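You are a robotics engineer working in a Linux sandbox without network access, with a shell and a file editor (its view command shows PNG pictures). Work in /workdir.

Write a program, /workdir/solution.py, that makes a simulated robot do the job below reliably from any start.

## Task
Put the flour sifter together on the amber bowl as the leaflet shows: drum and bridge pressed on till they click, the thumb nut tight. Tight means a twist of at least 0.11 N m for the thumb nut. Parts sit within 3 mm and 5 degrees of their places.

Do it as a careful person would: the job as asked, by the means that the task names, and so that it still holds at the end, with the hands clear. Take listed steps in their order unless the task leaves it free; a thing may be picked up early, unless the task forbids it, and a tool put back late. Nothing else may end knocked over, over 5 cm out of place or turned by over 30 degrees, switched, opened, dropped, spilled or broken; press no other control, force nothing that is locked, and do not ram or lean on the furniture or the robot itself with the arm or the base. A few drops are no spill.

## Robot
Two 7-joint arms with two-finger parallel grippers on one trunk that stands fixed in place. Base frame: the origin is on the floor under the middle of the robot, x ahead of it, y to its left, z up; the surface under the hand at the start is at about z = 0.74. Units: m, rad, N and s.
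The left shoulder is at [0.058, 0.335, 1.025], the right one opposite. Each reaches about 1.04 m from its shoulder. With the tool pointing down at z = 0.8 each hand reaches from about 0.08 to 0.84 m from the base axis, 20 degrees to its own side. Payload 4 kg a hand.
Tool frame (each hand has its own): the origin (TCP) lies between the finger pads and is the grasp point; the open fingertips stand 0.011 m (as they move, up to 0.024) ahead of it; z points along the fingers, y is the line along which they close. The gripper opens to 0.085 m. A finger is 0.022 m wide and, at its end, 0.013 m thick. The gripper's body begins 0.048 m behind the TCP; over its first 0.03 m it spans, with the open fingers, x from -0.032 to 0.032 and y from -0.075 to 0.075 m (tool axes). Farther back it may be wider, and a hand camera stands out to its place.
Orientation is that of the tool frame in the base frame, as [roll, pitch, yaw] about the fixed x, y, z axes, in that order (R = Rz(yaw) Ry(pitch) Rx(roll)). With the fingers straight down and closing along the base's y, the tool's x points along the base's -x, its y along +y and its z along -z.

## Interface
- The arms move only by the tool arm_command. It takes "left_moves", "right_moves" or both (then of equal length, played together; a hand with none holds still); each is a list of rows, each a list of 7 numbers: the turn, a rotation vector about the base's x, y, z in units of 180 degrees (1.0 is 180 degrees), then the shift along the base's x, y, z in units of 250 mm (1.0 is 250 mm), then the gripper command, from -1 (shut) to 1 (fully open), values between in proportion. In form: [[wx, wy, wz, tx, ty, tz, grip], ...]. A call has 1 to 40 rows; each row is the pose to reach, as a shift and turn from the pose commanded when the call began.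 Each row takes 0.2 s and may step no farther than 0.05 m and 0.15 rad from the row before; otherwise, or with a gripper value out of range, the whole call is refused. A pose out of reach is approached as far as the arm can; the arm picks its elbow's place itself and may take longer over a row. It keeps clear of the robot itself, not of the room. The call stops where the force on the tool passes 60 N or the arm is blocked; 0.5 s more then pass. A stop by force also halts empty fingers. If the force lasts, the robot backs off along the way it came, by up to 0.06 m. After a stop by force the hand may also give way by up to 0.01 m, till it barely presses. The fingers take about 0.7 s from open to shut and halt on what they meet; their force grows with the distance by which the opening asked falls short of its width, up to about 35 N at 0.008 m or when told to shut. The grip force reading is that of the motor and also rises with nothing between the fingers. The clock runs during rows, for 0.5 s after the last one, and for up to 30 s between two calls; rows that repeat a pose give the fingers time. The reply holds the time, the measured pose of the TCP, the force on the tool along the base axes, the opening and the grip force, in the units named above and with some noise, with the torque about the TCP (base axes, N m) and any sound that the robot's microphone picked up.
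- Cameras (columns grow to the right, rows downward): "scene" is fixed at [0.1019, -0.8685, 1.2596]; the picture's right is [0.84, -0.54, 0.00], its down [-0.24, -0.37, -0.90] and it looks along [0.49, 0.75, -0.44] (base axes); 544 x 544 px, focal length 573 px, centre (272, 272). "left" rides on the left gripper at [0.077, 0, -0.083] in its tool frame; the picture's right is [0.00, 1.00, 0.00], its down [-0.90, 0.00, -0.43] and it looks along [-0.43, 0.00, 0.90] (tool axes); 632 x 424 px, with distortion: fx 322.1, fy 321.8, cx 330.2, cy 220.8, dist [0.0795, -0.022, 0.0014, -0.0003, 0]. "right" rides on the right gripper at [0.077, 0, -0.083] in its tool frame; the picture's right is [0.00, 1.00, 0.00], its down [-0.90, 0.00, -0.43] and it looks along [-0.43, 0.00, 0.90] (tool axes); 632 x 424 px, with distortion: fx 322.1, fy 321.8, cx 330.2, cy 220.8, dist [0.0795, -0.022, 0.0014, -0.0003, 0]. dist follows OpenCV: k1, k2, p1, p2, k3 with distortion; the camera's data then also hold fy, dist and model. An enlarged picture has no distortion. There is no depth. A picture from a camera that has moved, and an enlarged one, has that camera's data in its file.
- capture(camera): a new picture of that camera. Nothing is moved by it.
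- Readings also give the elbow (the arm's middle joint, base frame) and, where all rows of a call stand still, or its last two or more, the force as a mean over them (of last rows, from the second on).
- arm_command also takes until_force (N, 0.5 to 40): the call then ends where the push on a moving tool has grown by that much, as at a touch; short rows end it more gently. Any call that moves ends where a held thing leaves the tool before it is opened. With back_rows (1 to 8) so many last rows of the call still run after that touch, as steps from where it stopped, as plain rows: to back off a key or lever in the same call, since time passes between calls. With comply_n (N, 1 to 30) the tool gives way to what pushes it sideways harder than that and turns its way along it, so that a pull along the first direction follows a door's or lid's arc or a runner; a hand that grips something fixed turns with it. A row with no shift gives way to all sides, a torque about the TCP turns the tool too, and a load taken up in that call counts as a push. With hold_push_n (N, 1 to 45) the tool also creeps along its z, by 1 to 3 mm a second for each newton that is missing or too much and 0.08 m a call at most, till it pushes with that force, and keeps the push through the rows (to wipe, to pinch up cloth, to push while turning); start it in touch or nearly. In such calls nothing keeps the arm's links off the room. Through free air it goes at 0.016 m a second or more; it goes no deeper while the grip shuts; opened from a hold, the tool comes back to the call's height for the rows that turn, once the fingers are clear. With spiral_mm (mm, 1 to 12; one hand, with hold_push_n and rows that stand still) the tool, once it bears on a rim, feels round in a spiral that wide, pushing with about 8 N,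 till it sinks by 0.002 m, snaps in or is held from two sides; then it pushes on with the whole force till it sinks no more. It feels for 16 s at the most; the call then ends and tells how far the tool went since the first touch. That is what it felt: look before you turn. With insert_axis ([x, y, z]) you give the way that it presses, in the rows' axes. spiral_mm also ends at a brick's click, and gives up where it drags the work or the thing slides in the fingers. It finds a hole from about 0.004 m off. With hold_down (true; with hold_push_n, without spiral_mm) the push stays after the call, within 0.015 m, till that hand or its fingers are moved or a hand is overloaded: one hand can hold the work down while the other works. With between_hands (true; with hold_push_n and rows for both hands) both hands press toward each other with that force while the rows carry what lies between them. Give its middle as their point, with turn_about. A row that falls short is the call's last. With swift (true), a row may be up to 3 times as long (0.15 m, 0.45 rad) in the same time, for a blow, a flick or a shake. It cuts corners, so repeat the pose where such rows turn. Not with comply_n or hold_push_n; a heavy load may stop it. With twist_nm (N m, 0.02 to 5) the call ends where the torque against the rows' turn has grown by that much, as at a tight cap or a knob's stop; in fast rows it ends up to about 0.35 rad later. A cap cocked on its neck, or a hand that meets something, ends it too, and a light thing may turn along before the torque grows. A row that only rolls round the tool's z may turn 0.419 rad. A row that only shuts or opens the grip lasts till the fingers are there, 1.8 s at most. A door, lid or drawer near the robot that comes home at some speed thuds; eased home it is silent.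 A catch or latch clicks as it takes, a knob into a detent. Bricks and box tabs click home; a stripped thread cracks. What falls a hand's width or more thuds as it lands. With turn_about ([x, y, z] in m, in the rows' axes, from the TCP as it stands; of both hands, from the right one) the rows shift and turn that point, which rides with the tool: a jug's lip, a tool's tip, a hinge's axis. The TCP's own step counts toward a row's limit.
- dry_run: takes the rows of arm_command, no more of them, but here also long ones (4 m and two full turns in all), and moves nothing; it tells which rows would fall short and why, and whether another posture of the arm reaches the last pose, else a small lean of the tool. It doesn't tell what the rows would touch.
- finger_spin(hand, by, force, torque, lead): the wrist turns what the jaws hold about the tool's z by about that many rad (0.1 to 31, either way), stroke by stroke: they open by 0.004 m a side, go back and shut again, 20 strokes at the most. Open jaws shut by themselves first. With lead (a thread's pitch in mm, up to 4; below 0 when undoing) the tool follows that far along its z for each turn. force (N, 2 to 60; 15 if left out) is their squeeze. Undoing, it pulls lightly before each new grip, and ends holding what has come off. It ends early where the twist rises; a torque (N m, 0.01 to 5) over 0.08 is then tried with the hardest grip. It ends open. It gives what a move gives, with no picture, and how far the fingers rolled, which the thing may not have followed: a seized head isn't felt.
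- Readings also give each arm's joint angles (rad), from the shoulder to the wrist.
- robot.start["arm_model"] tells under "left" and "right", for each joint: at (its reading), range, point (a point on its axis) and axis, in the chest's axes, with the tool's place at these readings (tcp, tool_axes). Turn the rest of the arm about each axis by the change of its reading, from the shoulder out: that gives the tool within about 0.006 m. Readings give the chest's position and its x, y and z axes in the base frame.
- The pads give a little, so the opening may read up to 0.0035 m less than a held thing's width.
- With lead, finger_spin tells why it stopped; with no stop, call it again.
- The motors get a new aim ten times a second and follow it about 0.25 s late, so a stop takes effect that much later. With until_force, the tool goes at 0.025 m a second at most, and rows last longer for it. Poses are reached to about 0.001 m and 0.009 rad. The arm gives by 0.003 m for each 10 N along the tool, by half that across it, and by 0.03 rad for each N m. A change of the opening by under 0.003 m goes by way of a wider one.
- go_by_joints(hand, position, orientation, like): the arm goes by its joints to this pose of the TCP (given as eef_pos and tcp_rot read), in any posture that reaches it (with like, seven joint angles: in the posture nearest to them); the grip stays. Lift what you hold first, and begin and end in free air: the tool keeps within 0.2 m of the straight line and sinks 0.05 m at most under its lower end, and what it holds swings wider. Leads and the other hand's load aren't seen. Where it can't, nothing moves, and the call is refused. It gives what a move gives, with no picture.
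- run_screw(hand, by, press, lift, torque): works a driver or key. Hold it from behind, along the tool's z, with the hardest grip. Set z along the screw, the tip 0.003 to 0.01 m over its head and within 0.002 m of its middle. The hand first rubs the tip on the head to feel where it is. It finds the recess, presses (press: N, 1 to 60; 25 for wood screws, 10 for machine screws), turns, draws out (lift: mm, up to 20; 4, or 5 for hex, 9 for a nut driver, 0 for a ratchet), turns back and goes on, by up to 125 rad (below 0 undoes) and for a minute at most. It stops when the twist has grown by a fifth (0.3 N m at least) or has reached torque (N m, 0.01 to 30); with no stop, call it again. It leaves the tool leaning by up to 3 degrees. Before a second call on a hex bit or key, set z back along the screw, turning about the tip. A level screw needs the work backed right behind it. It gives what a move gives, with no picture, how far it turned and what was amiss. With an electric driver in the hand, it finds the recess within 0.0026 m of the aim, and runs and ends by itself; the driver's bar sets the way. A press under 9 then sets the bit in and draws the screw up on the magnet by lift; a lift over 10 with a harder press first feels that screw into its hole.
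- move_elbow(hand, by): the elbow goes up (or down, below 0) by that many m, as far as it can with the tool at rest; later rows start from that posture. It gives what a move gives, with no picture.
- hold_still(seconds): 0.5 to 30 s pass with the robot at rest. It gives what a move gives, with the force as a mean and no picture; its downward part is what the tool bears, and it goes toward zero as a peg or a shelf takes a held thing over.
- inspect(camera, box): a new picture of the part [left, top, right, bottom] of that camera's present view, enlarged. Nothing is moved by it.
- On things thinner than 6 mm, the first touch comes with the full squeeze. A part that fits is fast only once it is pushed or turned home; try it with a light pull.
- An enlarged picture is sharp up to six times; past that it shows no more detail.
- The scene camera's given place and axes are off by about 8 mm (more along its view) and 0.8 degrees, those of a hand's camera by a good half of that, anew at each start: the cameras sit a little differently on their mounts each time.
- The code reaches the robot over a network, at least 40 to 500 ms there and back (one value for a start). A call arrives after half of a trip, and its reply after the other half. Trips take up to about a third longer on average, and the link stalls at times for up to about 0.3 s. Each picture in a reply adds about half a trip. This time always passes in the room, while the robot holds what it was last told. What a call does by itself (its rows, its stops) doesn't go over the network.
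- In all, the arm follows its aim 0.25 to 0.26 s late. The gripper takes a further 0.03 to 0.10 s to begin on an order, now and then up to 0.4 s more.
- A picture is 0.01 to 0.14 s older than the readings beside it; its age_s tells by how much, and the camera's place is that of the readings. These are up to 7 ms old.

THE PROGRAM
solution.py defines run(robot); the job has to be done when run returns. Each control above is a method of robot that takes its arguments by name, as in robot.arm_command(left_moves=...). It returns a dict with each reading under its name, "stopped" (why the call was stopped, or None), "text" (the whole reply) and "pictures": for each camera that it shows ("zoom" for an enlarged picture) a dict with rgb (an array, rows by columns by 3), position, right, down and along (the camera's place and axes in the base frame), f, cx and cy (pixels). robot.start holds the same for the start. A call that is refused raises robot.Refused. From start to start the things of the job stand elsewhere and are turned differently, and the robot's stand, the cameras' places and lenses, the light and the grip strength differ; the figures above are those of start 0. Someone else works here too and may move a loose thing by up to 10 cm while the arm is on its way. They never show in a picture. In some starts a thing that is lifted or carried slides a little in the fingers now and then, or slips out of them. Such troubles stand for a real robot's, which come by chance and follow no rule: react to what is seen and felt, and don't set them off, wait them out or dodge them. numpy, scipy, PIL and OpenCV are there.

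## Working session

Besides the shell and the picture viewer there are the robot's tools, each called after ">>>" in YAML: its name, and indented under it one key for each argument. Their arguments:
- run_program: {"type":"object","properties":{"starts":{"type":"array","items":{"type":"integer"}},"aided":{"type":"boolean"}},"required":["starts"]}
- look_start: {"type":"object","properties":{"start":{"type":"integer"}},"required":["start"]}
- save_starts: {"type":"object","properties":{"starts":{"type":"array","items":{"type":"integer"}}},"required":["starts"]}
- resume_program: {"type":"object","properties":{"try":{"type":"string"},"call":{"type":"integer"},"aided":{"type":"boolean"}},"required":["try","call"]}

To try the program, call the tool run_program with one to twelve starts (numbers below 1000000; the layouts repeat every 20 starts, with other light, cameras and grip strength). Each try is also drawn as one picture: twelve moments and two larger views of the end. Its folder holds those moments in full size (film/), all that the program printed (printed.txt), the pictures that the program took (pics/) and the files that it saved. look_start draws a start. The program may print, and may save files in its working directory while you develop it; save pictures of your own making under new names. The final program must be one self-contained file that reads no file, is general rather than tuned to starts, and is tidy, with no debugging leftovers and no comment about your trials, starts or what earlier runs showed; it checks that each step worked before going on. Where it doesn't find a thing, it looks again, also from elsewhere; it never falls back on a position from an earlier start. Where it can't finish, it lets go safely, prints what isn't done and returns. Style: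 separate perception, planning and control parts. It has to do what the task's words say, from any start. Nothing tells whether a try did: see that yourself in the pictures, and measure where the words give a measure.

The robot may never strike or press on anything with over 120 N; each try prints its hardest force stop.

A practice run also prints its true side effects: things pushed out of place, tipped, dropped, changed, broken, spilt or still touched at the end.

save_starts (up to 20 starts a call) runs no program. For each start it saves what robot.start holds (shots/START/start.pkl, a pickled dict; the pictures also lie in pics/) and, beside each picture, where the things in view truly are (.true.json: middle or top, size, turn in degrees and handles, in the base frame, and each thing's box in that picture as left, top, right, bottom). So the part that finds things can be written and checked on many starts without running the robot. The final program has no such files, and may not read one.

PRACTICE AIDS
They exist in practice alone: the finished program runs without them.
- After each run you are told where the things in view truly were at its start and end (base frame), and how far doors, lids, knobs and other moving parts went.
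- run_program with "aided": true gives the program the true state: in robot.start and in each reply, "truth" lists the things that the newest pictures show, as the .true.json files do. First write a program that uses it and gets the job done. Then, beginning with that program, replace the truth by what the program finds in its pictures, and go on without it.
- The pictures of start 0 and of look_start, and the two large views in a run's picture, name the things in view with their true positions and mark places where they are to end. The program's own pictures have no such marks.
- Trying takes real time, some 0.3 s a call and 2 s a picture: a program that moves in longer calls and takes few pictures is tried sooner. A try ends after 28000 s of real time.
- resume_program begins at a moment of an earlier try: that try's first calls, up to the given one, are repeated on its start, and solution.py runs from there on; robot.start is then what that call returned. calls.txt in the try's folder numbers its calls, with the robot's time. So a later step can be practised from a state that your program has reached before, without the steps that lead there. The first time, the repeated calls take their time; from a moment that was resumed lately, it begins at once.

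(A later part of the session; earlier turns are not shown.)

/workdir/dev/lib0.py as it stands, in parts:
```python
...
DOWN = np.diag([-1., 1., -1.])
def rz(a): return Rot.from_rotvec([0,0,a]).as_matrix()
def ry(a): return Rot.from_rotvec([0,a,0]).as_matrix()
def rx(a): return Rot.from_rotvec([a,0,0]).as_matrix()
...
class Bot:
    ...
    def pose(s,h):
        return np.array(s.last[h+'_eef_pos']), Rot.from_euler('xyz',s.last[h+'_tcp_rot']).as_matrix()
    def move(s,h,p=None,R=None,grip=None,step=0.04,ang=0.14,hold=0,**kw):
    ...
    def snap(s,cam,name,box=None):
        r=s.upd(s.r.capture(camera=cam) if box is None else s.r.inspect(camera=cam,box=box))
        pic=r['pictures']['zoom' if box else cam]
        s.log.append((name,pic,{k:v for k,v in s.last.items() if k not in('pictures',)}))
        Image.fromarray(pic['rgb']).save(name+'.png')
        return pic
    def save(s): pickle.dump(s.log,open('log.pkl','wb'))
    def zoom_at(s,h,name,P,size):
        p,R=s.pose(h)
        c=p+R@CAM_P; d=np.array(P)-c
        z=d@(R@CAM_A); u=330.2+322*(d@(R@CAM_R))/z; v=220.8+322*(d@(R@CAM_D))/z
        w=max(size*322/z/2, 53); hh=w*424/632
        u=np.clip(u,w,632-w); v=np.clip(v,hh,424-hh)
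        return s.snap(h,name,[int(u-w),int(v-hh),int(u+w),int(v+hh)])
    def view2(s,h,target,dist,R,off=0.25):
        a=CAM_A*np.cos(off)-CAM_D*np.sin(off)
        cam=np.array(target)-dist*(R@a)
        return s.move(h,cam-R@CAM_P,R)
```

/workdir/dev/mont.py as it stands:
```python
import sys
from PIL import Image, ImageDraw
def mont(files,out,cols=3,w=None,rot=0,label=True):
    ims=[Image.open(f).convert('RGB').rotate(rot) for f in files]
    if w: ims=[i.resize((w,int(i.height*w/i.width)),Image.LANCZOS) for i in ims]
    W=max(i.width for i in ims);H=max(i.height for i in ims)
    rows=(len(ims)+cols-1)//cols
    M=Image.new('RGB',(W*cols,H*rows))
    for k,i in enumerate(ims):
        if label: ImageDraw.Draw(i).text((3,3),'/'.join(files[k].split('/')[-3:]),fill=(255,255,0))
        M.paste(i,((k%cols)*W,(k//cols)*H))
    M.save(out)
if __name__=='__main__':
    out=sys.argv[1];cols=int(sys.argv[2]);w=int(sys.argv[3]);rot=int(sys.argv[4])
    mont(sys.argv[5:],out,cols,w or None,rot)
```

View /workdir/pics/m.png

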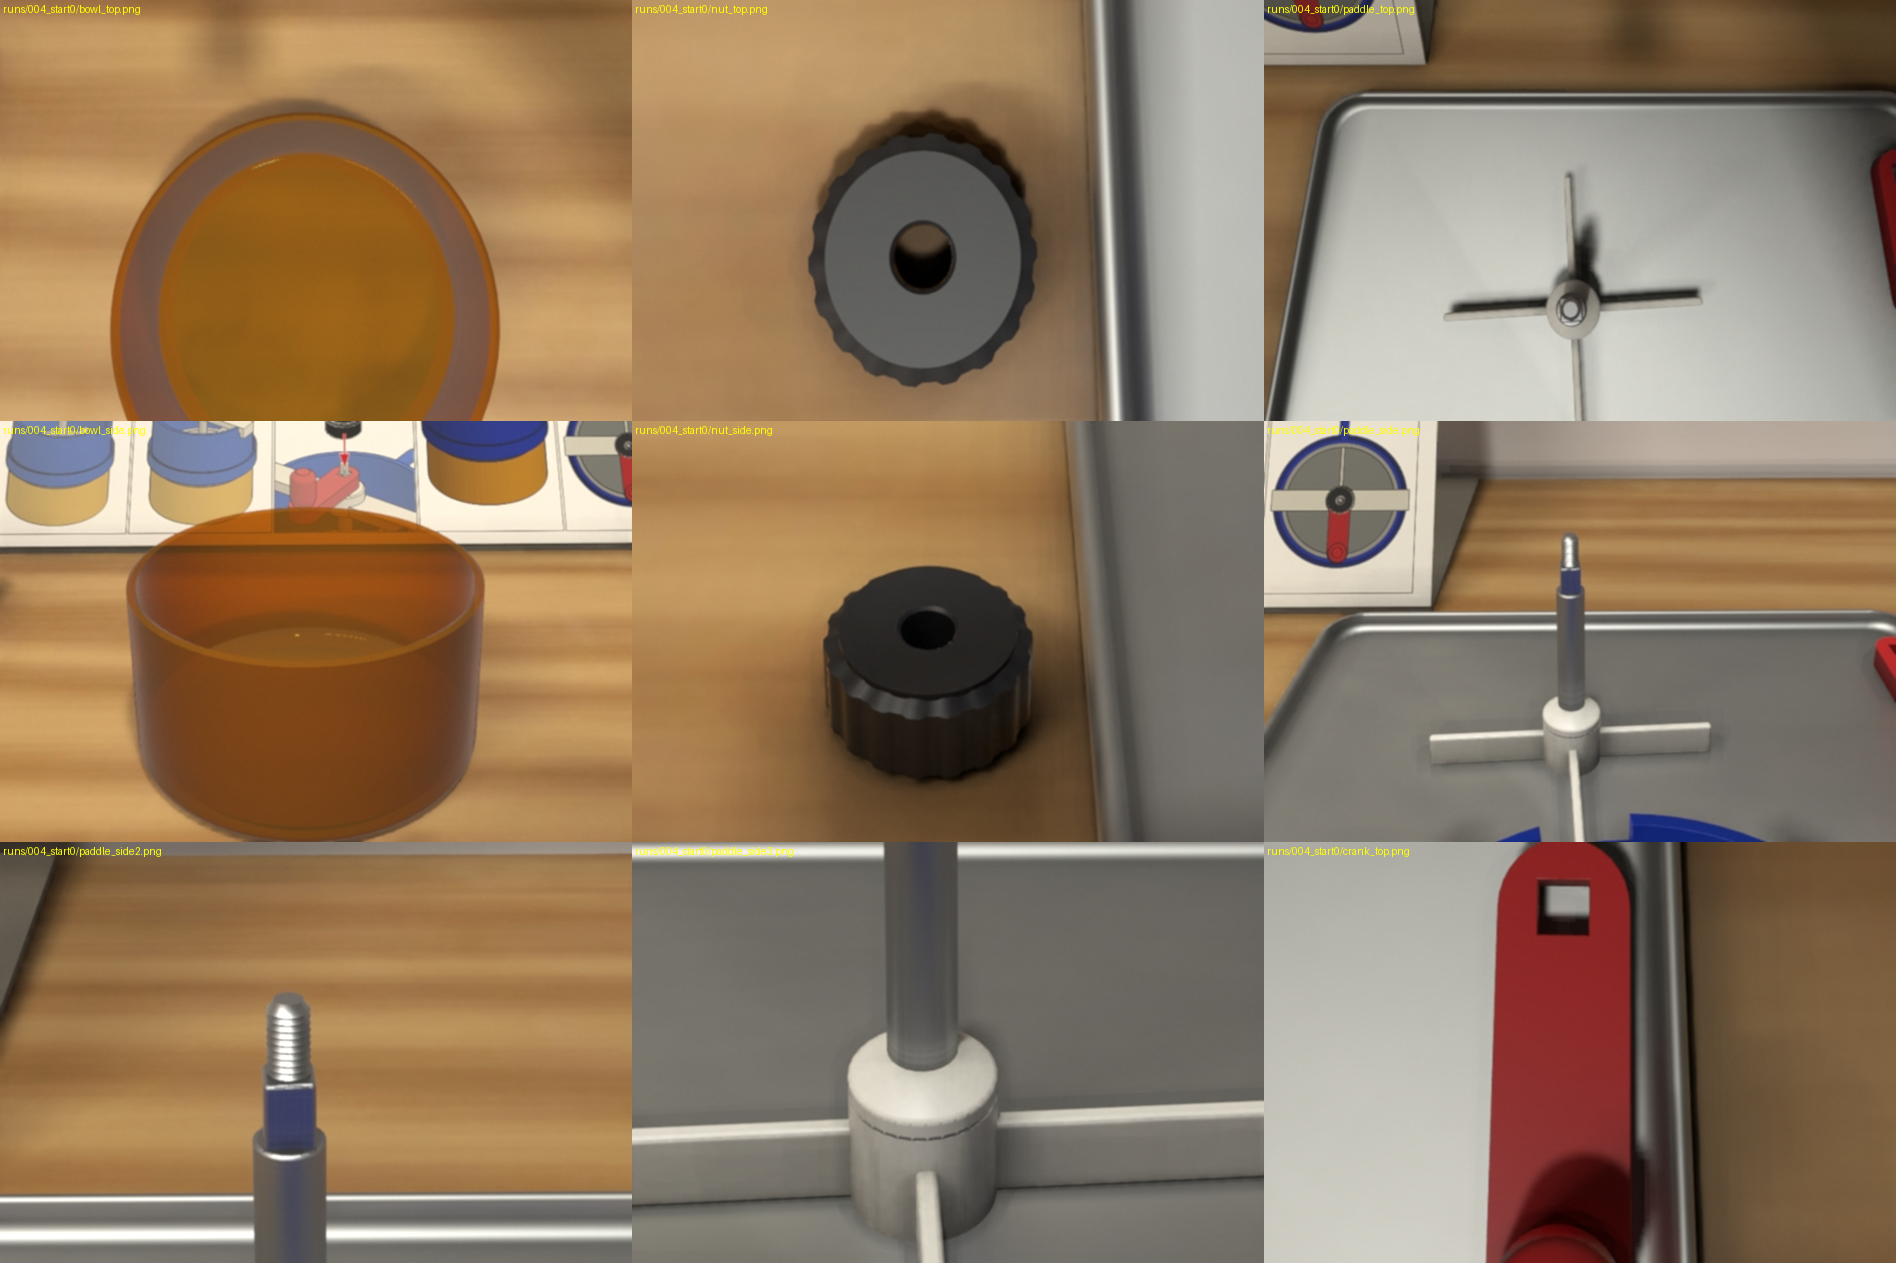

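View /workdir/pics/m2.png

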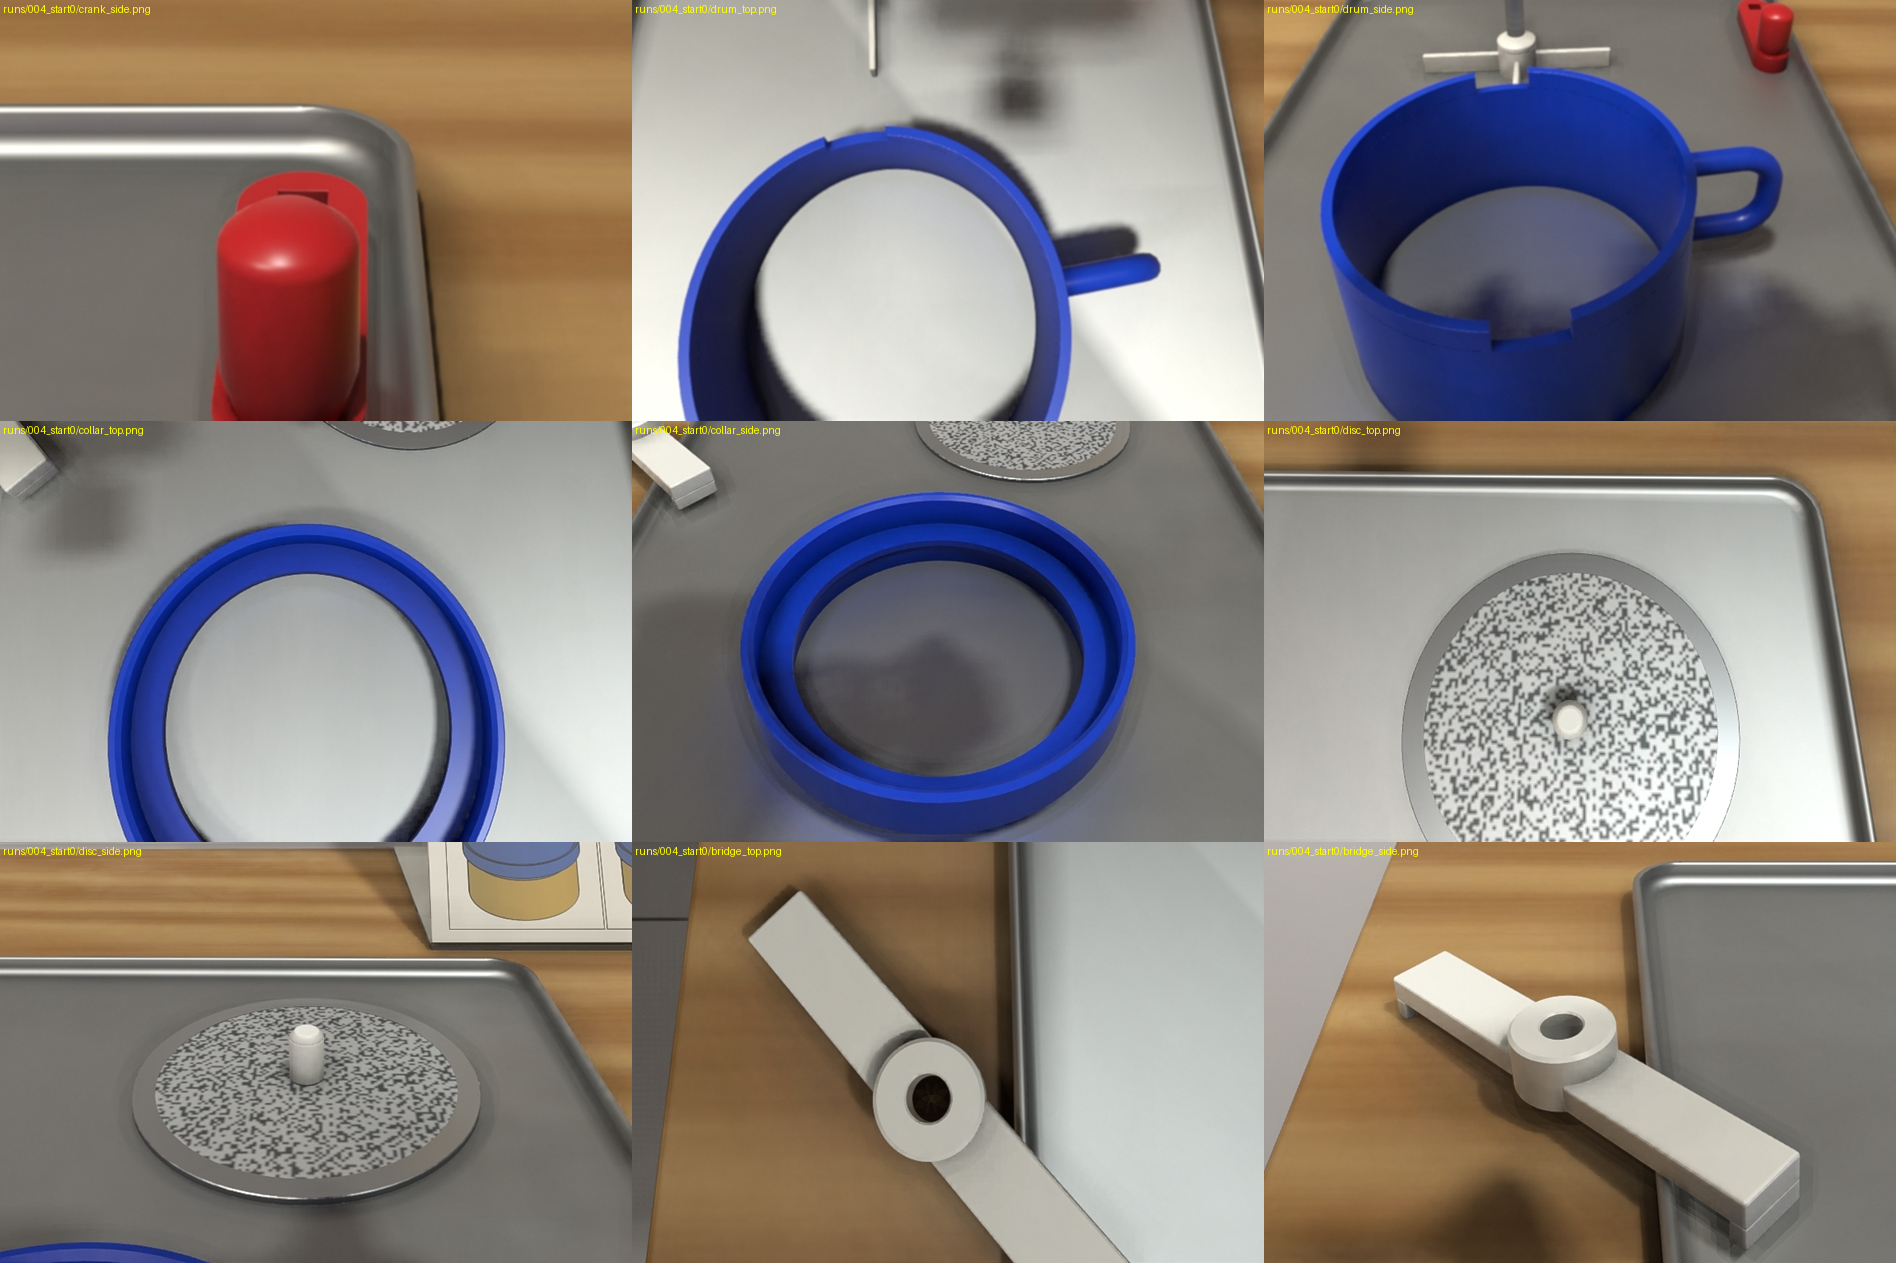

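```bash
cd /workdir; cat > dev/e3.py <<'EOF'
def run(robot):
    b=Bot(robot); T=dict(b.truth)
    for h,n,other,sg in (('right','sifter drum','left',-1),('left','sifter collar','right',1)):
        b.move(other,[0.35,-0.5*sg,1.08],DOWN)
        t=T[n]; c=np.array(t['centre']); c[2]=t['foot_top_z'][1]
        if n=='sifter drum':
            a=np.radians(t['yaw']+90); c[:2]-=0.019*np.array([np.cos(a),np.sin(a)])
        q7=b.last[h+'_joint angles'][6]
        if h=='left' and q7<0: sg=-1
        k=0
        for yaw,pitch,roll,dist in [(0,0,0,.22),(0,.4,0,.3),(0,-.2,0,.22),(0,.3,.4,.22),(0,.3,-.4,.22),(60,0,0,.22),(120,.3,0,.3),(120,0,0,.22),(180,.35,0,.22),(180,0,0,.25),(90,.35,0,.22),(0,.35,0,.2)]:
            R=rz(sg*np.radians(yaw))@ry(pitch)@rx(roll)@DOWN
            r=b.view2(h,c,dist,R,0.1)
            print(h,k,b.pose(h)[0],r[h+'_joint angles'])
            b.zoom_at(h,f'{h}{k}',c,0.22)
            if k in (0,1,7): b.snap(h,f'{h}{k}p')
            k+=1
        p,R=b.pose(h); b.move(h,[p[0],p[1],max(p[2],1.0)],DOWN)
    b.save()
EOF
cat dev/lib0.py dev/e3.py > solution.py
```

```text
(no output)
```

>>> run_program:
  starts: [0,27,45]
  aided: true

```text
start 0: the program ran to its end; ended at 73 s after 58 calls; force stops 0; side effects: none; picture: runs/005_start0/film.png
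truly, at the start (base frame, m): amber bowl middle [0.548, -0.07, 0.77], turned -65.0 degrees; sifter collar middle [0.407, 0.228, 0.757], turned -95.0 degrees; mesh disc middle [0.572, 0.183, 0.754], turned -91.0 degrees; sifter paddle middle [0.588, -0.373, 0.79], turned 3.0 degrees; sifter crank middle [0.617, -0.516, 0.762], turned 178.0 degrees; sifter drum middle [0.441, -0.406, 0.775], turned -170.0 degrees; sifter bridge middle [0.543, 0.385, 0.755], turned 43.0 degrees; thumb nut middle [0.474, -0.235, 0.747], turned 153.0 degrees; mesh tray middle [0.494, 0.224, 0.746], turned -91.0 degrees; drum tray middle [0.51, -0.395, 0.746], turned -90.0 degrees; sifter leaflet middle [0.792, -0.09, 0.873], turned -90.0 degrees
truly, at the end (base frame, m): amber bowl middle [0.548, -0.07, 0.77], turned -65.0 degrees; sifter collar middle [0.407, 0.228, 0.757], turned -95.0 degrees; mesh disc middle [0.572, 0.183, 0.754], turned -91.0 degrees; sifter paddle middle [0.588, -0.373, 0.79], turned 3.0 degrees; sifter crank middle [0.617, -0.516, 0.762], turned 178.0 degrees; sifter drum middle [0.441, -0.406, 0.775], turned -170.0 degrees; sifter bridge middle [0.543, 0.385, 0.755], turned 43.0 degrees; thumb nut middle [0.474, -0.235, 0.747], turned 153.0 degrees; mesh tray middle [0.494, 0.224, 0.746], turned -91.0 degrees; drum tray middle [0.51, -0.395, 0.746], turned -90.0 degrees
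right 0 [ 0.441  -0.3871  0.9306] [-0.888, 0.545, -1.075, 1.859, 0.546, 1.07, 2.74]
right 1 [ 0.4921 -0.388   0.9998] [-0.522, 0.803, -0.909, 1.157, 0.485, 1.826, 2.836]
right 2 [ 0.4161 -0.3866  0.928 ] [-1.213, 0.609, -1.491, 2.115, 0.852, 0.937, 2.428]
right 3 [ 0.4735 -0.4368  0.9133] [-0.984, 1.094, -1.293, 1.356, 0.571, 1.604, 2.836]
right 4 [ 0.474  -0.3393  0.9144] [-0.323, 0.894, -1.04, 1.506, 0.862, 1.707, 2.349]
right 5 [ 0.4386 -0.3882  0.9299] [-0.902, 0.545, -1.089, 1.869, 0.553, 1.066, 1.689]
right 6 [ 0.4198 -0.4186  1.0049] [-1.332, 0.349, -1.091, 1.831, 0.017, 1.063, 1.319]
right 7 [ 0.4367 -0.3886  0.9294] [-0.763, 0.44, -0.827, 1.871, 0.379, 1.0, 0.817]
right 8 [ 0.3928 -0.3871  0.9209] [-0.935, 0.098, -0.719, 2.334, -0.049, 0.394, 0.272]
right 9 [ 0.4452 -0.3868  0.9588] [-0.585, 0.346, -0.579, 1.803, 0.22, 1.056, -0.075]
right 10 [ 0.4378 -0.4333  0.9213] [-1.154, 0.691, -1.033, 1.752, 0.264, 1.089, 1.662]
right 11 [ 0.4828 -0.3885  0.9015] [-0.663, 0.984, -1.168, 1.417, 0.733, 1.628, 2.609]
left 0 [0.4092 0.2291 0.896 ] [-0.548, 0.693, -1.271, 1.979, 0.77, 1.07, 2.066]
left 1 [0.4609 0.2282 0.9651] [-0.283, 0.794, -0.941, 1.333, 0.396, 1.642, 2.501]
left 2 [0.386  0.2286 0.8924] [-0.49, 0.393, -1.077, 2.225, 0.745, 0.677, 2.037]
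left 3 [0.4433 0.1793 0.8789] [0.124, 0.887, -0.756, 1.426, 0.621, 1.581, 2.215]
left 4 [0.4435 0.2755 0.879 ] [-0.738, 0.901, -1.056, 1.688, 0.335, 1.168, 2.717]
left 5 [0.4081 0.2301 0.8955] [-0.225, 0.412, -0.661, 1.991, 0.335, 0.845, 1.47]
left 6 [0.3893 0.2585 0.9684] [-0.585, 0.094, -0.597, 2.105, -0.276, 0.824, 1.222]
left 7 [0.4057 0.2308 0.894 ] [-0.002, 0.353, -0.353, 2.009, 0.161, 0.805, 0.606]
left 8 [0.3619 0.228  0.8879] [0.679, 0.117, 0.223, 2.454, 0.464, 0.29, -0.892]
left 9 [0.4145 0.2268 0.9225] [0.353, 0.295, 0.087, 1.946, -0.028, 0.902, -0.25]
left 10 [0.407  0.274  0.8869] [-0.429, 0.393, -0.367, 2.07, -0.309, 0.763, 1.892]
left 11 [0.4518 0.2284 0.8661] [-0.141, 0.759, -0.578, 1.555, 0.274, 1.271, 2.648]

start 27: the program ran to its end; ended at 79 s after 58 calls; force stops 0; side effects: none; picture: runs/005_start27/film.png
truly, at the start (base frame, m): amber bowl middle [0.512, 0.109, 0.77], turned -27.0 degrees; sifter collar middle [0.425, 0.422, 0.757], turned -9.0 degrees; mesh disc middle [0.573, 0.368, 0.754], turned -92.0 degrees; sifter paddle middle [0.6, -0.172, 0.79], turned -67.0 degrees; sifter crank middle [0.531, -0.334, 0.762], turned 162.0 degrees; sifter drum middle [0.42, -0.191, 0.775], turned 176.0 degrees; sifter bridge middle [0.446, 0.553, 0.757], turned -31.0 degrees; thumb nut middle [0.456, -0.026, 0.747], turned 94.0 degrees; mesh tray middle [0.496, 0.411, 0.746], turned -92.0 degrees; drum tray middle [0.496, -0.223, 0.746], turned -94.0 degrees; sifter leaflet middle [0.796, 0.119, 0.873], turned -89.0 degrees
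truly, at the end (base frame, m): amber bowl middle [0.512, 0.109, 0.77], turned -27.0 degrees; sifter collar middle [0.425, 0.422, 0.757], turned -9.0 degrees; mesh disc middle [0.573, 0.368, 0.754], turned -92.0 degrees; sifter paddle middle [0.6, -0.172, 0.79], turned -67.0 degrees; sifter crank middle [0.531, -0.334, 0.762], turned 162.0 degrees; sifter drum middle [0.42, -0.191, 0.775], turned 176.0 degrees; sifter bridge middle [0.446, 0.553, 0.757], turned -31.0 degrees; thumb nut middle [0.456, -0.026, 0.747], turned 94.0 degrees; mesh tray middle [0.496, 0.411, 0.746], turned -92.0 degrees
right 0 [ 0.4213 -0.1705  0.9303] [0.415, 0.337, 0.009, 1.854, -0.009, 0.953, 2.74]
right 1 [ 0.4774 -0.173   1.001 ] [0.209, 0.654, -0.147, 1.157, -0.037, 1.709, 2.803]
right 2 [ 0.398  -0.1725  0.9254] [0.384, 0.206, -0.147, 2.093, 0.199, 0.682, 2.468]
right 3 [ 0.4607 -0.2199  0.9152] [-0.36, 0.658, -0.543, 1.609, -0.117, 1.192, 3.016]
right 4 [ 0.4561 -0.1244  0.9145] [0.398, 0.82, -0.393, 1.227, 0.382, 1.637, 2.382]
right 5 [ 0.4221 -0.1736  0.9293] [0.218, 0.353, -0.243, 1.847, 0.099, 0.956, 1.59]
right 6 [ 0.4053 -0.2033  1.0023] [0.049, 0.063, -0.108, 1.995, -0.286, 0.909, 1.047]
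right 7 [ 0.4197 -0.174   0.9327] [0.3, 0.335, -0.134, 1.85, 0.049, 0.963, 0.593]
right 8 [ 0.3765 -0.1719  0.9202] [0.981, 0.115, 0.379, 2.293, 0.346, 0.471, -0.899]
right 9 [ 0.4296 -0.1711  0.9592] [0.604, 0.314, 0.258, 1.784, -0.086, 1.058, -0.309]
right 10 [ 0.4212 -0.2176  0.9224] [-0.073, 0.319, -0.112, 1.993, -0.414, 0.867, 1.815]
right 11 [ 0.4662 -0.1714  0.8997] [0.101, 0.717, -0.349, 1.412, 0.096, 1.37, 2.7]
left 0 [0.4275 0.422  0.8964] [0.368, 0.443, 0.841, 1.976, -0.417, 0.904, -2.454]
left 1 [0.479  0.4198 0.9611] [0.255, 0.74, 0.813, 1.318, -0.326, 1.646, -2.597]
left 2 [0.4035 0.4252 0.8939] [0.508, 0.325, 1.047, 2.234, -0.639, 0.656, -2.154]
left 3 [0.4599 0.3735 0.8799] [0.808, 0.929, 1.182, 1.676, -0.398, 1.241, -2.658]
left 4 [0.4598 0.4671 0.88  ] [-0.03, 0.894, 0.873, 1.431, -0.682, 1.644, -2.192]
left 5 [0.428  0.4208 0.8941] [0.326, 0.433, 0.78, 1.979, -0.396, 0.888, -1.435]
left 6 [0.407  0.3928 0.969 ] [0.688, 0.105, 0.707, 2.093, 0.253, 0.827, -1.192]
left 7 [0.4236 0.4182 0.8946] [0.112, 0.367, 0.457, 1.988, -0.209, 0.831, -0.585]
left 8 [0.3789 0.4222 0.8875] [-0.562, 0.148, -0.166, 2.417, -0.414, 0.278, 0.784]
left 9 [0.4352 0.4223 0.9229] [-0.197, 0.33, 0.066, 1.892, -0.031, 0.923, 0.274]
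left 10 [0.4242 0.3764 0.8868] [0.576, 0.422, 0.553, 2.042, 0.19, 0.764, -1.773]
left 11 [0.4693 0.4228 0.8671] [0.26, 0.803, 0.78, 1.534, -0.401, 1.347, -2.543]

start 45: the program ran to its end; ended at 66 s after 58 calls; force stops 0; side effects: none; picture: runs/005_start45/film.png
truly, at the start (base frame, m): amber bowl middle [0.467, -0.011, 0.77], turned 177.0 degrees; sifter collar middle [0.346, 0.218, 0.757], turned -141.0 degrees; mesh disc middle [0.531, 0.228, 0.754], turned -87.0 degrees; sifter paddle middle [0.523, -0.302, 0.79], turned 22.0 degrees; sifter crank middle [0.339, -0.415, 0.762], turned 12.0 degrees; sifter drum middle [0.375, -0.306, 0.775], turned 179.0 degrees; sifter bridge middle [0.436, 0.406, 0.757], turned -22.0 degrees; thumb nut middle [0.298, -0.14, 0.747], turned -141.0 degrees; drum tray middle [0.452, -0.333, 0.746], turned -91.0 degrees; mesh tray middle [0.451, 0.264, 0.746], turned -87.0 degrees; sifter leaflet middle [0.744, -0.034, 0.873], turned -89.0 degrees
truly, at the end (base frame, m): amber bowl middle [0.467, -0.011, 0.77], turned 177.0 degrees; sifter collar middle [0.346, 0.218, 0.757], turned -141.0 degrees; mesh disc middle [0.531, 0.228, 0.754], turned -87.0 degrees; sifter paddle middle [0.523, -0.302, 0.79], turned 22.0 degrees; sifter crank middle [0.339, -0.415, 0.762], turned 12.0 degrees; sifter drum middle [0.375, -0.306, 0.775], turned 179.0 degrees; sifter bridge middle [0.436, 0.406, 0.757], turned -22.0 degrees; thumb nut middle [0.298, -0.14, 0.747], turned -141.0 degrees; mesh tray middle [0.451, 0.264, 0.746], turned -87.0 degrees; drum tray middle [0.452, -0.333, 0.746], turned -91.0 degrees
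right 0 [ 0.3786 -0.2865  0.9303] [-0.642, 0.321, -0.962, 2.049, 0.33, 0.929, 2.644]
right 1 [ 0.43   -0.2876  0.9979] [-0.396, 0.635, -0.838, 1.424, 0.297, 1.651, 2.683]
right 2 [ 0.3522 -0.287   0.9285] [-1.028, 0.124, -1.283, 2.283, 0.286, 0.646, 2.686]
right 3 [ 0.4127 -0.3348  0.9149] [-0.932, 0.841, -1.129, 1.707, 0.312, 1.283, 2.826]
right 4 [ 0.4115 -0.2383  0.9145] [-0.042, 0.756, -0.843, 1.604, 0.618, 1.569, 2.229]
right 5 [ 0.3765 -0.2897  0.929 ] [-0.525, 0.269, -0.782, 2.058, 0.241, 0.904, 1.703]
right 6 [ 0.3575 -0.3182  1.004 ] [-0.88, -0.035, -0.585, 2.08, -0.361, 1.047, 1.517]
right 7 [ 0.3738 -0.2881  0.9305] [-0.344, 0.218, -0.553, 2.066, 0.147, 0.894, 0.761]
right 8 [ 0.3308 -0.288   0.9221] [-0.394, -0.11, -0.559, 2.487, -0.005, 0.401, -0.173]
right 9 [ 0.3825 -0.2873  0.9575] [-0.354, 0.192, -0.56, 1.99, 0.12, 0.991, -0.264]
right 10 [ 0.3754 -0.3316  0.9214] [-1.021, 0.396, -0.89, 2.065, -0.052, 0.876, 1.772]
right 11 [ 0.42   -0.2867  0.902 ] [-0.504, 0.799, -1.033, 1.653, 0.515, 1.405, 2.48]
left 0 [0.347  0.2184 0.8961] [-0.538, 0.525, -1.241, 2.14, 0.637, 0.927, 2.065]
left 1 [0.4017 0.2187 0.9638] [-0.335, 0.691, -0.974, 1.548, 0.326, 1.525, 2.457]
left 2 [0.3245 0.2181 0.8929] [-0.414, 0.213, -1.038, 2.361, 0.571, 0.578, 2.068]
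left 3 [0.382  0.1694 0.8798] [0.15, 0.801, -0.768, 1.613, 0.555, 1.48, 2.105]
left 4 [0.382  0.2661 0.8795] [-0.817, 0.808, -1.084, 1.902, 0.288, 1.04, 2.719]
left 5 [0.3478 0.2204 0.8953] [-0.147, 0.284, -0.609, 2.15, 0.227, 0.77, 1.484]
left 6 [0.3282 0.2488 0.9683] [-0.489, -0.079, -0.452, 2.251, -0.4, 0.86, 1.332]
left 7 [0.3456 0.2192 0.8941] [0.063, 0.248, -0.363, 2.166, 0.129, 0.747, 0.536]
left 8 [0.301  0.2179 0.8886] [-0.585, 0.333, -1.513, 2.531, 1.119, 0.679, -1.82]
left 9 [0.3526 0.2193 0.9213] [-0.639, 0.703, -1.539, 2.082, 0.778, 1.166, -1.26]
left 10 [0.3464 0.2631 0.8877] [-0.974, 1.332, -1.946, 2.241, 1.07, 1.354, 0.239]
left 11 [0.3903 0.2174 0.8665] [-0.45, 1.351, -1.709, 1.758, 0.991, 1.744, 1.759]
```

```bash
cd /workdir; ls runs; d=$(ls -d runs/*_start0 | tail -1); cat $d/printed.txt;  python3 dev/mont.py pics/m.png 5 380 0 $d/right?.png $d/right1?.png $d/right0p.png $d/left[0-5].png shots/19/pics/000_scene.png
```

```text
002_start0
003_start0
004_start0
005_start0
005_start27
005_start45
right 0 [ 0.441  -0.3871  0.9306] [-0.888, 0.545, -1.075, 1.859, 0.546, 1.07, 2.74]
right 1 [ 0.4921 -0.388   0.9998] [-0.522, 0.803, -0.909, 1.157, 0.485, 1.826, 2.836]
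right 2 [ 0.4161 -0.3866  0.928 ] [-1.213, 0.609, -1.491, 2.115, 0.852, 0.937, 2.428]
right 3 [ 0.4735 -0.4368  0.9133] [-0.984, 1.094, -1.293, 1.356, 0.571, 1.604, 2.836]
right 4 [ 0.474  -0.3393  0.9144] [-0.323, 0.894, -1.04, 1.506, 0.862, 1.707, 2.349]
right 5 [ 0.4386 -0.3882  0.9299] [-0.902, 0.545, -1.089, 1.869, 0.553, 1.066, 1.689]
right 6 [ 0.4198 -0.4186  1.0049] [-1.332, 0.349, -1.091, 1.831, 0.017, 1.063, 1.319]
right 7 [ 0.4367 -0.3886  0.9294] [-0.763, 0.44, -0.827, 1.871, 0.379, 1.0, 0.817]
right 8 [ 0.3928 -0.3871  0.9209] [-0.935, 0.098, -0.719, 2.334, -0.049, 0.394, 0.272]
right 9 [ 0.4452 -0.3868  0.9588] [-0.585, 0.346, -0.579, 1.803, 0.22, 1.056, -0.075]
right 10 [ 0.4378 -0.4333  0.9213] [-1.154, 0.691, -1.033, 1.752, 0.264, 1.089, 1.662]
right 11 [ 0.4828 -0.3885  0.9015] [-0.663, 0.984, -1.168, 1.417, 0.733, 1.628, 2.609]
left 0 [0.4092 0.2291 0.896 ] [-0.548, 0.693, -1.271, 1.979, 0.77, 1.07, 2.066]
left 1 [0.4609 0.2282 0.9651] [-0.283, 0.794, -0.941, 1.333, 0.396, 1.642, 2.501]
left 2 [0.386  0.2286 0.8924] [-0.49, 0.393, -1.077, 2.225, 0.745, 0.677, 2.037]
left 3 [0.4433 0.1793 0.8789] [0.124, 0.887, -0.756, 1.426, 0.621, 1.581, 2.215]
left 4 [0.4435 0.2755 0.879 ] [-0.738, 0.901, -1.056, 1.688, 0.335, 1.168, 2.717]
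left 5 [0.4081 0.2301 0.8955] [-0.225, 0.412, -0.661, 1.991, 0.335, 0.845, 1.47]
left 6 [0.3893 0.2585 0.9684] [-0.585, 0.094, -0.597, 2.105, -0.276, 0.824, 1.222]
left 7 [0.4057 0.2308 0.894 ] [-0.002, 0.353, -0.353, 2.009, 0.161, 0.805, 0.606]
left 8 [0.3619 0.228  0.8879] [0.679, 0.117, 0.223, 2.454, 0.464, 0.29, -0.892]
left 9 [0.4145 0.2268 0.9225] [0.353, 0.295, 0.087, 1.946, -0.028, 0.902, -0.25]
left 10 [0.407  0.274  0.8869] [-0.429, 0.393, -0.367, 2.07, -0.309, 0.763, 1.892]
left 11 [0.4518 0.2284 0.8661] [-0.141, 0.759, -0.578, 1.555, 0.274, 1.271, 2.648]
```

View /workdir/pics/m.png

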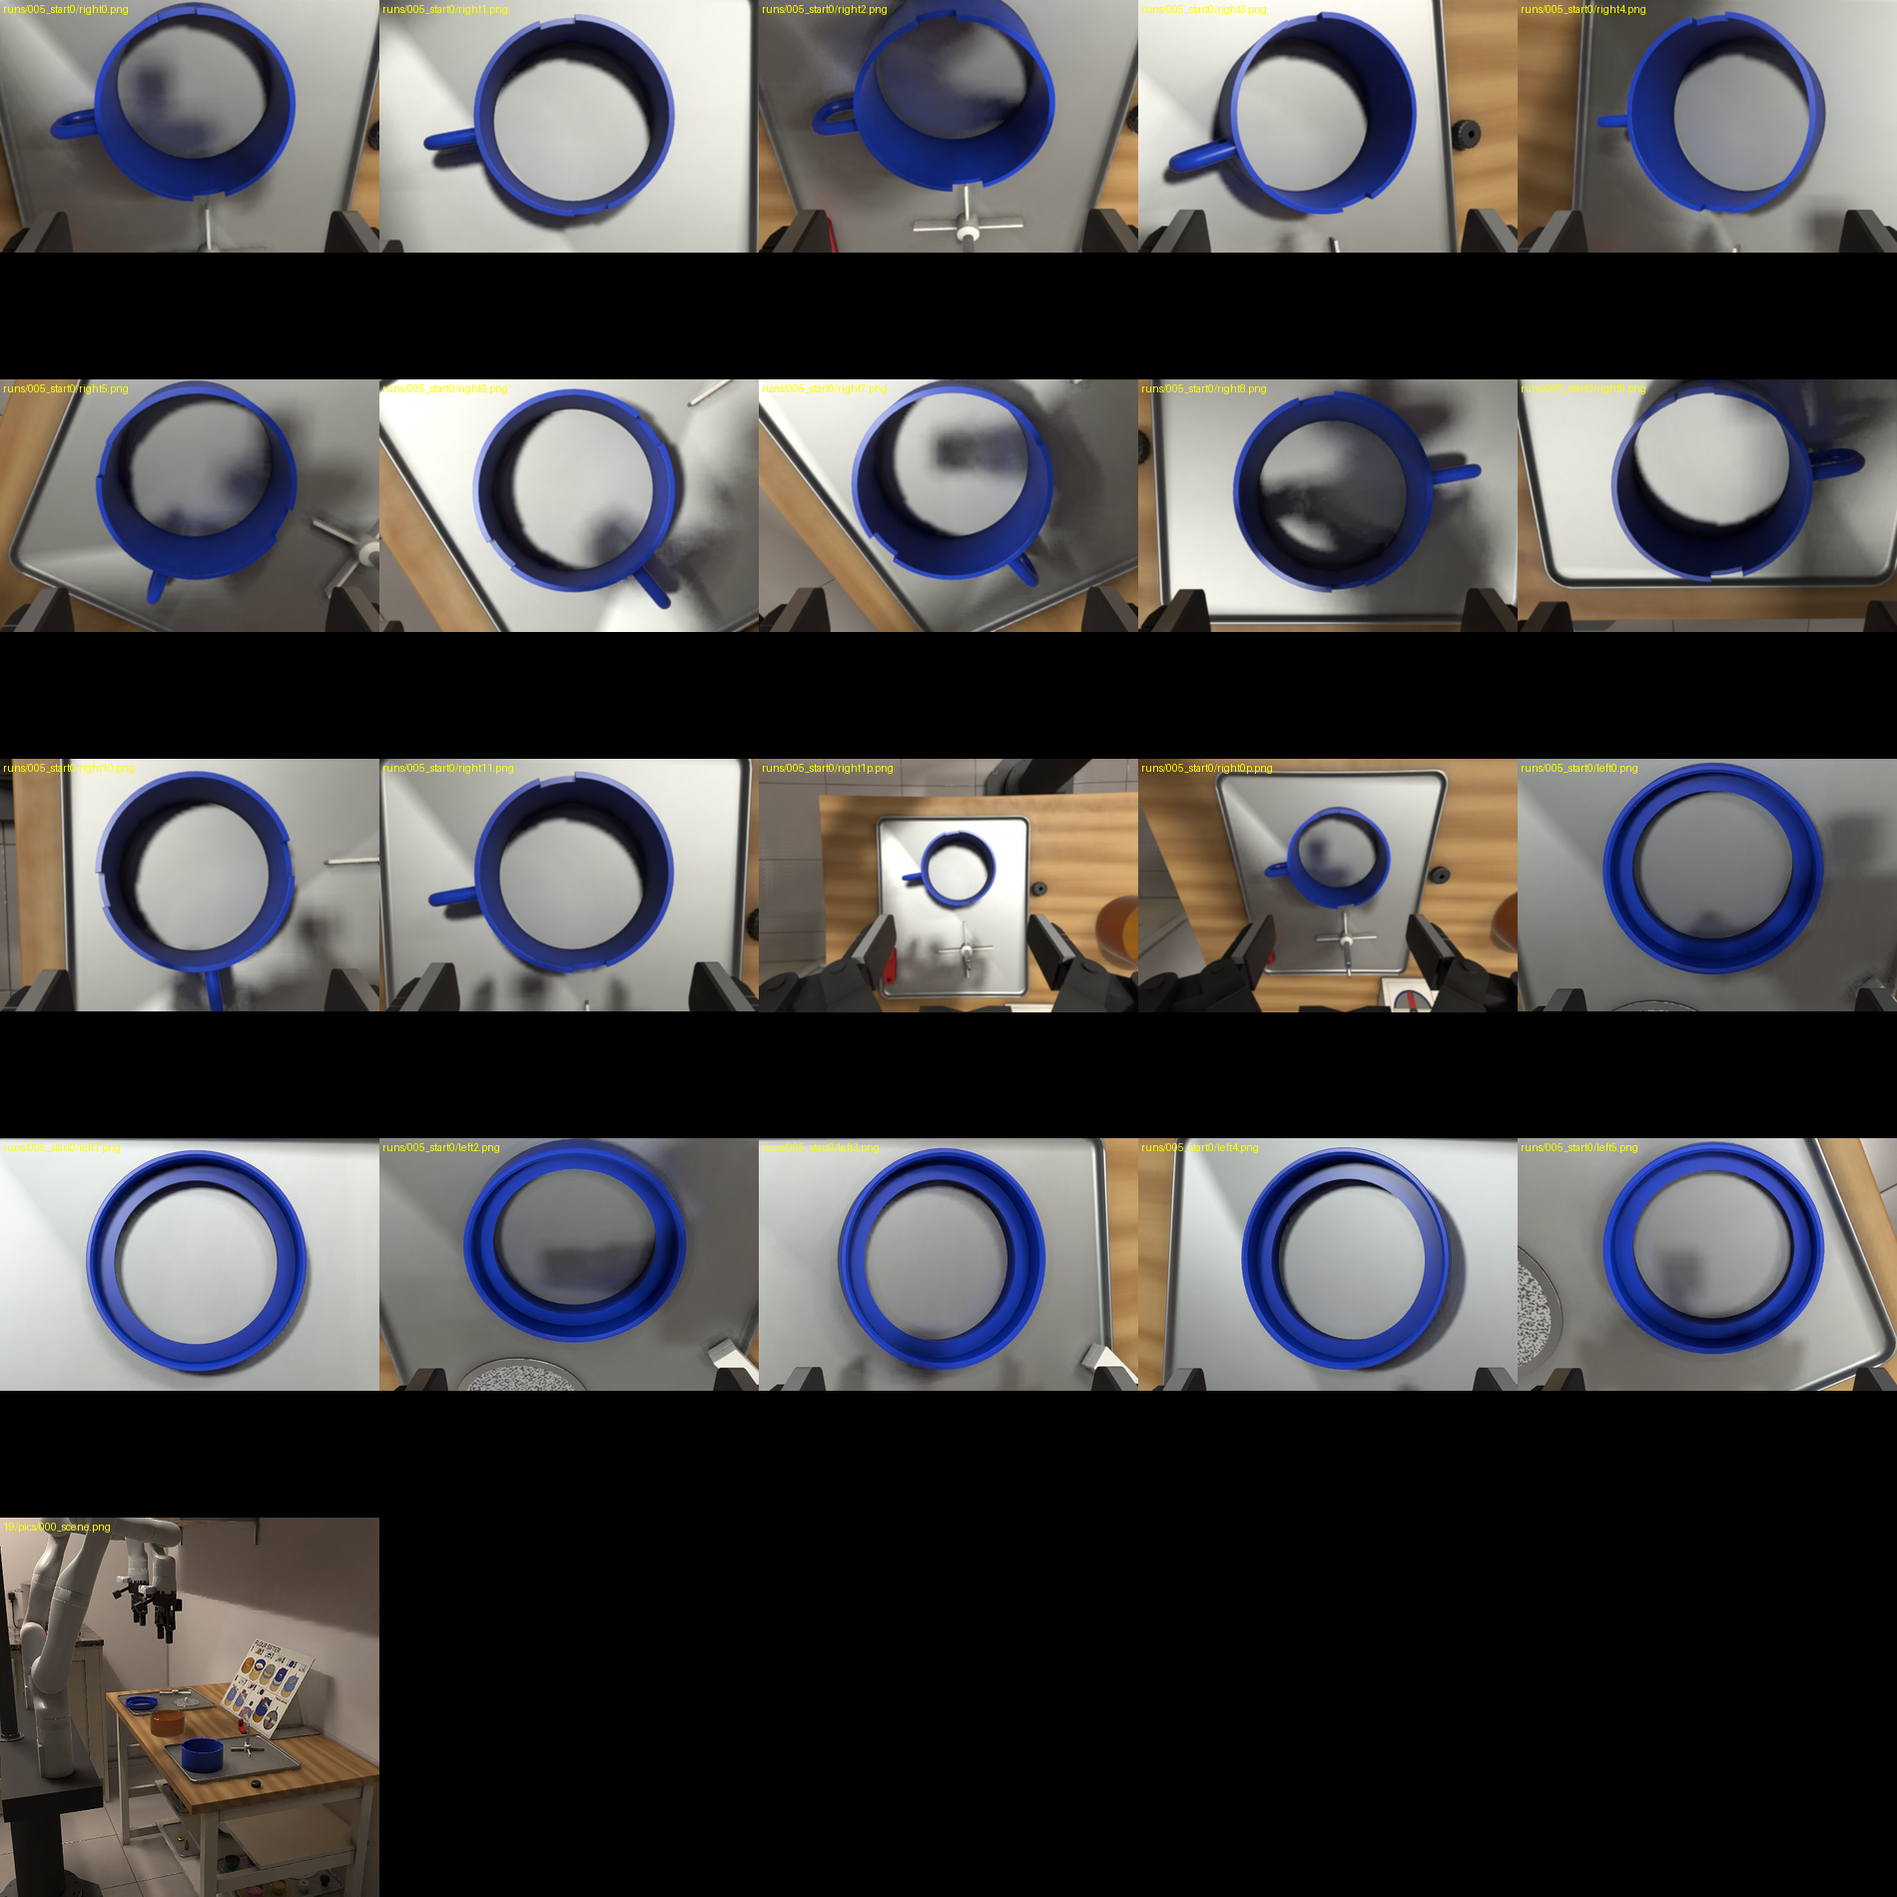

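```bash
cd /workdir; cat > dev/cal1.py <<'EOF'
import numpy as np, pickle, cv2, sys
from scipy.spatial.transform import Rotation as Rot
from scipy.optimize import least_squares
from scipy.ndimage import map_coordinates, gaussian_filter1d
np.set_printoptions(precision=3, suppress=True, linewidth=200)
def camRP(pic,m):
    R=np.column_stack([pic['right'],pic['down'],pic['along']]); U,_,V=np.linalg.svd(R); R=U@V
    return R@Rot.from_rotvec(m[3:6]).as_matrix(), pic['position']+R@m[:3]
def proj(pic,m,P):
    R,p=camRP(pic,m); q=(P-p)@R
    f=pic['f']*(1+m[6])
    return q[:,:2]/q[:,2:]*f+[pic['cx']-0.5,pic['cy']-0.5]
def edges(pic,m,c,r,rng,inner=False):
    a=np.linspace(0,2*np.pi,180,endpoint=False); e=np.c_[np.cos(a),np.sin(a),0*a]
    R,p=camRP(pic,m)
    P=c+r*e; ok=((p-P)*e).sum(1)<-0.002
    e=e[ok];P=P[ok]
    uv=proj(pic,m,P); t=proj(pic,m,P+1e-4*np.c_[-e[:,1],e[:,0],0*e[:,0]])-uv; t/=np.linalg.norm(t,axis=1)[:,None]
    n=np.c_[t[:,1],-t[:,0]]; o=proj(pic,m,P+1e-4*e)-uv; n*=np.sign((n*o).sum(1))[:,None]
    s=np.arange(-rng-2,rng+2.01,.25)
    Q=uv[:,None]+s[None,:,None]*n[:,None]
    im=pic['rgb'].astype(float)
    pr=np.stack([map_coordinates(im[...,k],[Q[...,1],Q[...,0]],order=1,mode='nearest') for k in range(3)],-1)
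    g=gaussian_filter1d(pr,3,axis=1,order=1)
    G=np.linalg.norm(g,axis=2)*((g[...,0]+g[...,1])/2-g[...,2]>0)
    G[:,:8]=0;G[:,-8:]=0
    i=G.argmax(1); k=np.arange(len(i)); i=np.clip(i,1,len(s)-2)
    d=s[i]+.25*.5*(G[k,i-1]-G[k,i+1])/np.minimum(G[k,i-1]-2*G[k,i]+G[k,i+1],-1e-9)
    ok=(G[k,i]>2)&(uv[:,1]>3)&(uv[:,1]<417)
    return e[ok],(uv+d[:,None]*n)[ok],n[ok]
def cal(pics,c,r,free):
    x=np.r_[np.zeros(7),c,r]
    for rng in (25,10,4,2):
        ob=[edges(p,x[:7],x[7:10],x[10],rng) for p in pics]
        def res(y,split=False):
            z=x.copy(); z[free]=y
            o=[((proj(p,z[:7],z[7:10]+z[10]*e)-uv)*n).sum(1) for p,(e,uv,n) in zip(pics,ob)]
            return o if split else np.concatenate(o)
        s=least_squares(res,x[free],loss='cauchy',f_scale=rng/8,x_scale=1e-3); x[free]=s.x
    return x,[np.median(abs(q)) for q in res(s.x,True)]
if __name__=='__main__':
  for st in (0,27,45):
    L=pickle.load(open(f'runs/005_start{st}/log.pkl','rb'))
    for h,n,r in (('right','sifter drum',.06),('left','sifter collar',.0645)):
        E=[l for l in L if l[0].startswith(h) and l[0][-1]!='p']; pics=[l[1] for l in E]
        t=[t for t in E[0][2]['truth'] if t['name']==n] or [t for l in L for t in l[2].get('truth',[]) if t['name']==n]
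        t=t[0];c=np.array(t['centre']); c[2]=t['foot_top_z'][1]
        if n=='sifter drum':
            a=np.radians(t['yaw']+90); c[:2]-=0.019*np.array([np.cos(a),np.sin(a)])
        for free in ([0,1,2,3,4,5,7,8,9,10],list(range(11))):
            x,rs=cal(pics,c,r,free)
            print(st,h,x[:7]*1e3,(x[7:10]-c)*1e3,round(x[9]*1e3,2),round(x[10]*1e3,2),np.array(rs).round(2))
        if st==0:
          M=[]
          for l in E:
            Rt=Rot.from_euler('xyz',l[2][h+'_tcp_rot']).as_matrix(); p=l[1]
            M.append(np.r_[Rt.T@(p['position']-l[2][h+'_eef_pos']),Rt.T@p['along'],Rt.T@p['right']])
          print(np.mean(M,0)*1e3,np.std(M,0)*1e3)
EOF
python3 dev/cal1.py
```

```text
0 right [-3.103  6.053 -8.188 -6.72   0.177  9.297  0.   ] [ 0.318 -0.073  0.198] 806.2 60.02 [0.18 0.19 0.21 0.7  0.78 0.29 0.6  0.42 0.23 0.56 0.18 0.2 ]
0 right [ -3.533   6.098  -8.922 -14.01    0.88   10.552 -61.519] [ 0.309 -0.052  0.897] 806.9 63.86 [0.13 0.14 0.24 0.53 0.46 0.24 0.45 0.4  0.21 0.63 0.2  0.25]
[  77.566    0.184  -83.159 -430.769   -0.896  902.454   -1.726  999.997    0.173] [0.261 0.292 0.249 1.276 1.561 0.62  0.75  0.024 1.627]
0 left [-2.492 -0.161 -3.491 -8.385 -4.664  7.495  0.   ] [ 0.123 -0.511 -0.345] 770.65 64.42 [0.22 0.17 0.18 0.2  0.32 0.41 0.11 0.24 0.21 0.32 0.2  1.19]
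0 left [-2.457 -0.095 -3.107 -6.152 -4.47   6.872 20.175] [ 0.11  -0.502 -0.63 ] 770.37 63.15 [0.22 0.15 0.14 0.18 0.3  0.45 0.11 0.29 0.17 0.3  0.19 1.22]
[  76.908    0.164  -83.12  -429.65    -1.016  903.008   -2.224  999.998    0.071] [0.248 0.287 0.232 0.943 1.826 0.452 0.8   0.027 2.088]
27 right [  1.661  -2.601  -5.656  -6.525   4.061 -13.877   0.   ] [ 0.131 -0.214  0.586] 806.59 60.03 [0.1  0.14 0.07 0.39 0.12 0.4  0.25 0.58 0.27 0.34 0.21 0.1 ]
27 right [  1.761  -2.78   -5.906  -8.972   3.782 -13.042 -19.594] [ 0.141 -0.215  0.924] 806.92 61.18 [0.12 0.12 0.06 0.52 0.19 0.36 0.23 0.49 0.22 0.31 0.18 0.09]
27 left [-6.107 -0.25  -6.488 -0.093 -3.706 14.366  0.   ] [-0.876  0.032 -0.477] 770.52 64.58 [0.16 0.24 0.2  0.14 0.22 0.14 0.22 0.37 0.2  0.31 0.2  0.38]
27 left [-6.117 -0.211 -6.167  1.581 -3.246 14.504 17.53 ] [-0.881  0.025 -0.735] 770.26 63.47 [0.13 0.19 0.34 0.14 0.21 0.2  0.19 0.36 0.19 0.3  0.21 0.39]
45 right [ 5.364 -1.034  0.794  3.773 -6.548  5.674  0.   ] [ 0.02  -0.324  0.312] 806.31 60.1 [0.14 0.18 0.34 0.97 0.42 0.14 0.39 0.29 0.16 0.2  0.25 0.4 ]
45 right [  6.143  -1.623  -0.808  -7.445  -7.512   1.681 -96.888] [-0.047 -0.309  1.824] 807.82 66.46 [0.1  0.12 0.18 1.06 0.34 0.12 0.29 0.24 0.13 0.21 0.28 0.3 ]
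45 left [  5.138  -2.101   0.301  -0.234 -11.937  11.418   0.   ] [ 0.098  0.364 -0.594] 770.41 64.39 [0.3  0.28 0.26 0.17 0.57 0.11 0.14 0.21 0.55 0.22 0.45 0.41]
45 left [  5.211  -2.3    -0.099  -2.814 -11.983  11.208 -20.722] [ 0.096  0.371 -0.24 ] 770.76 65.74 [0.34 0.3  0.16 0.16 0.55 0.11 0.15 0.2  0.56 0.26 0.48 0.42]
```

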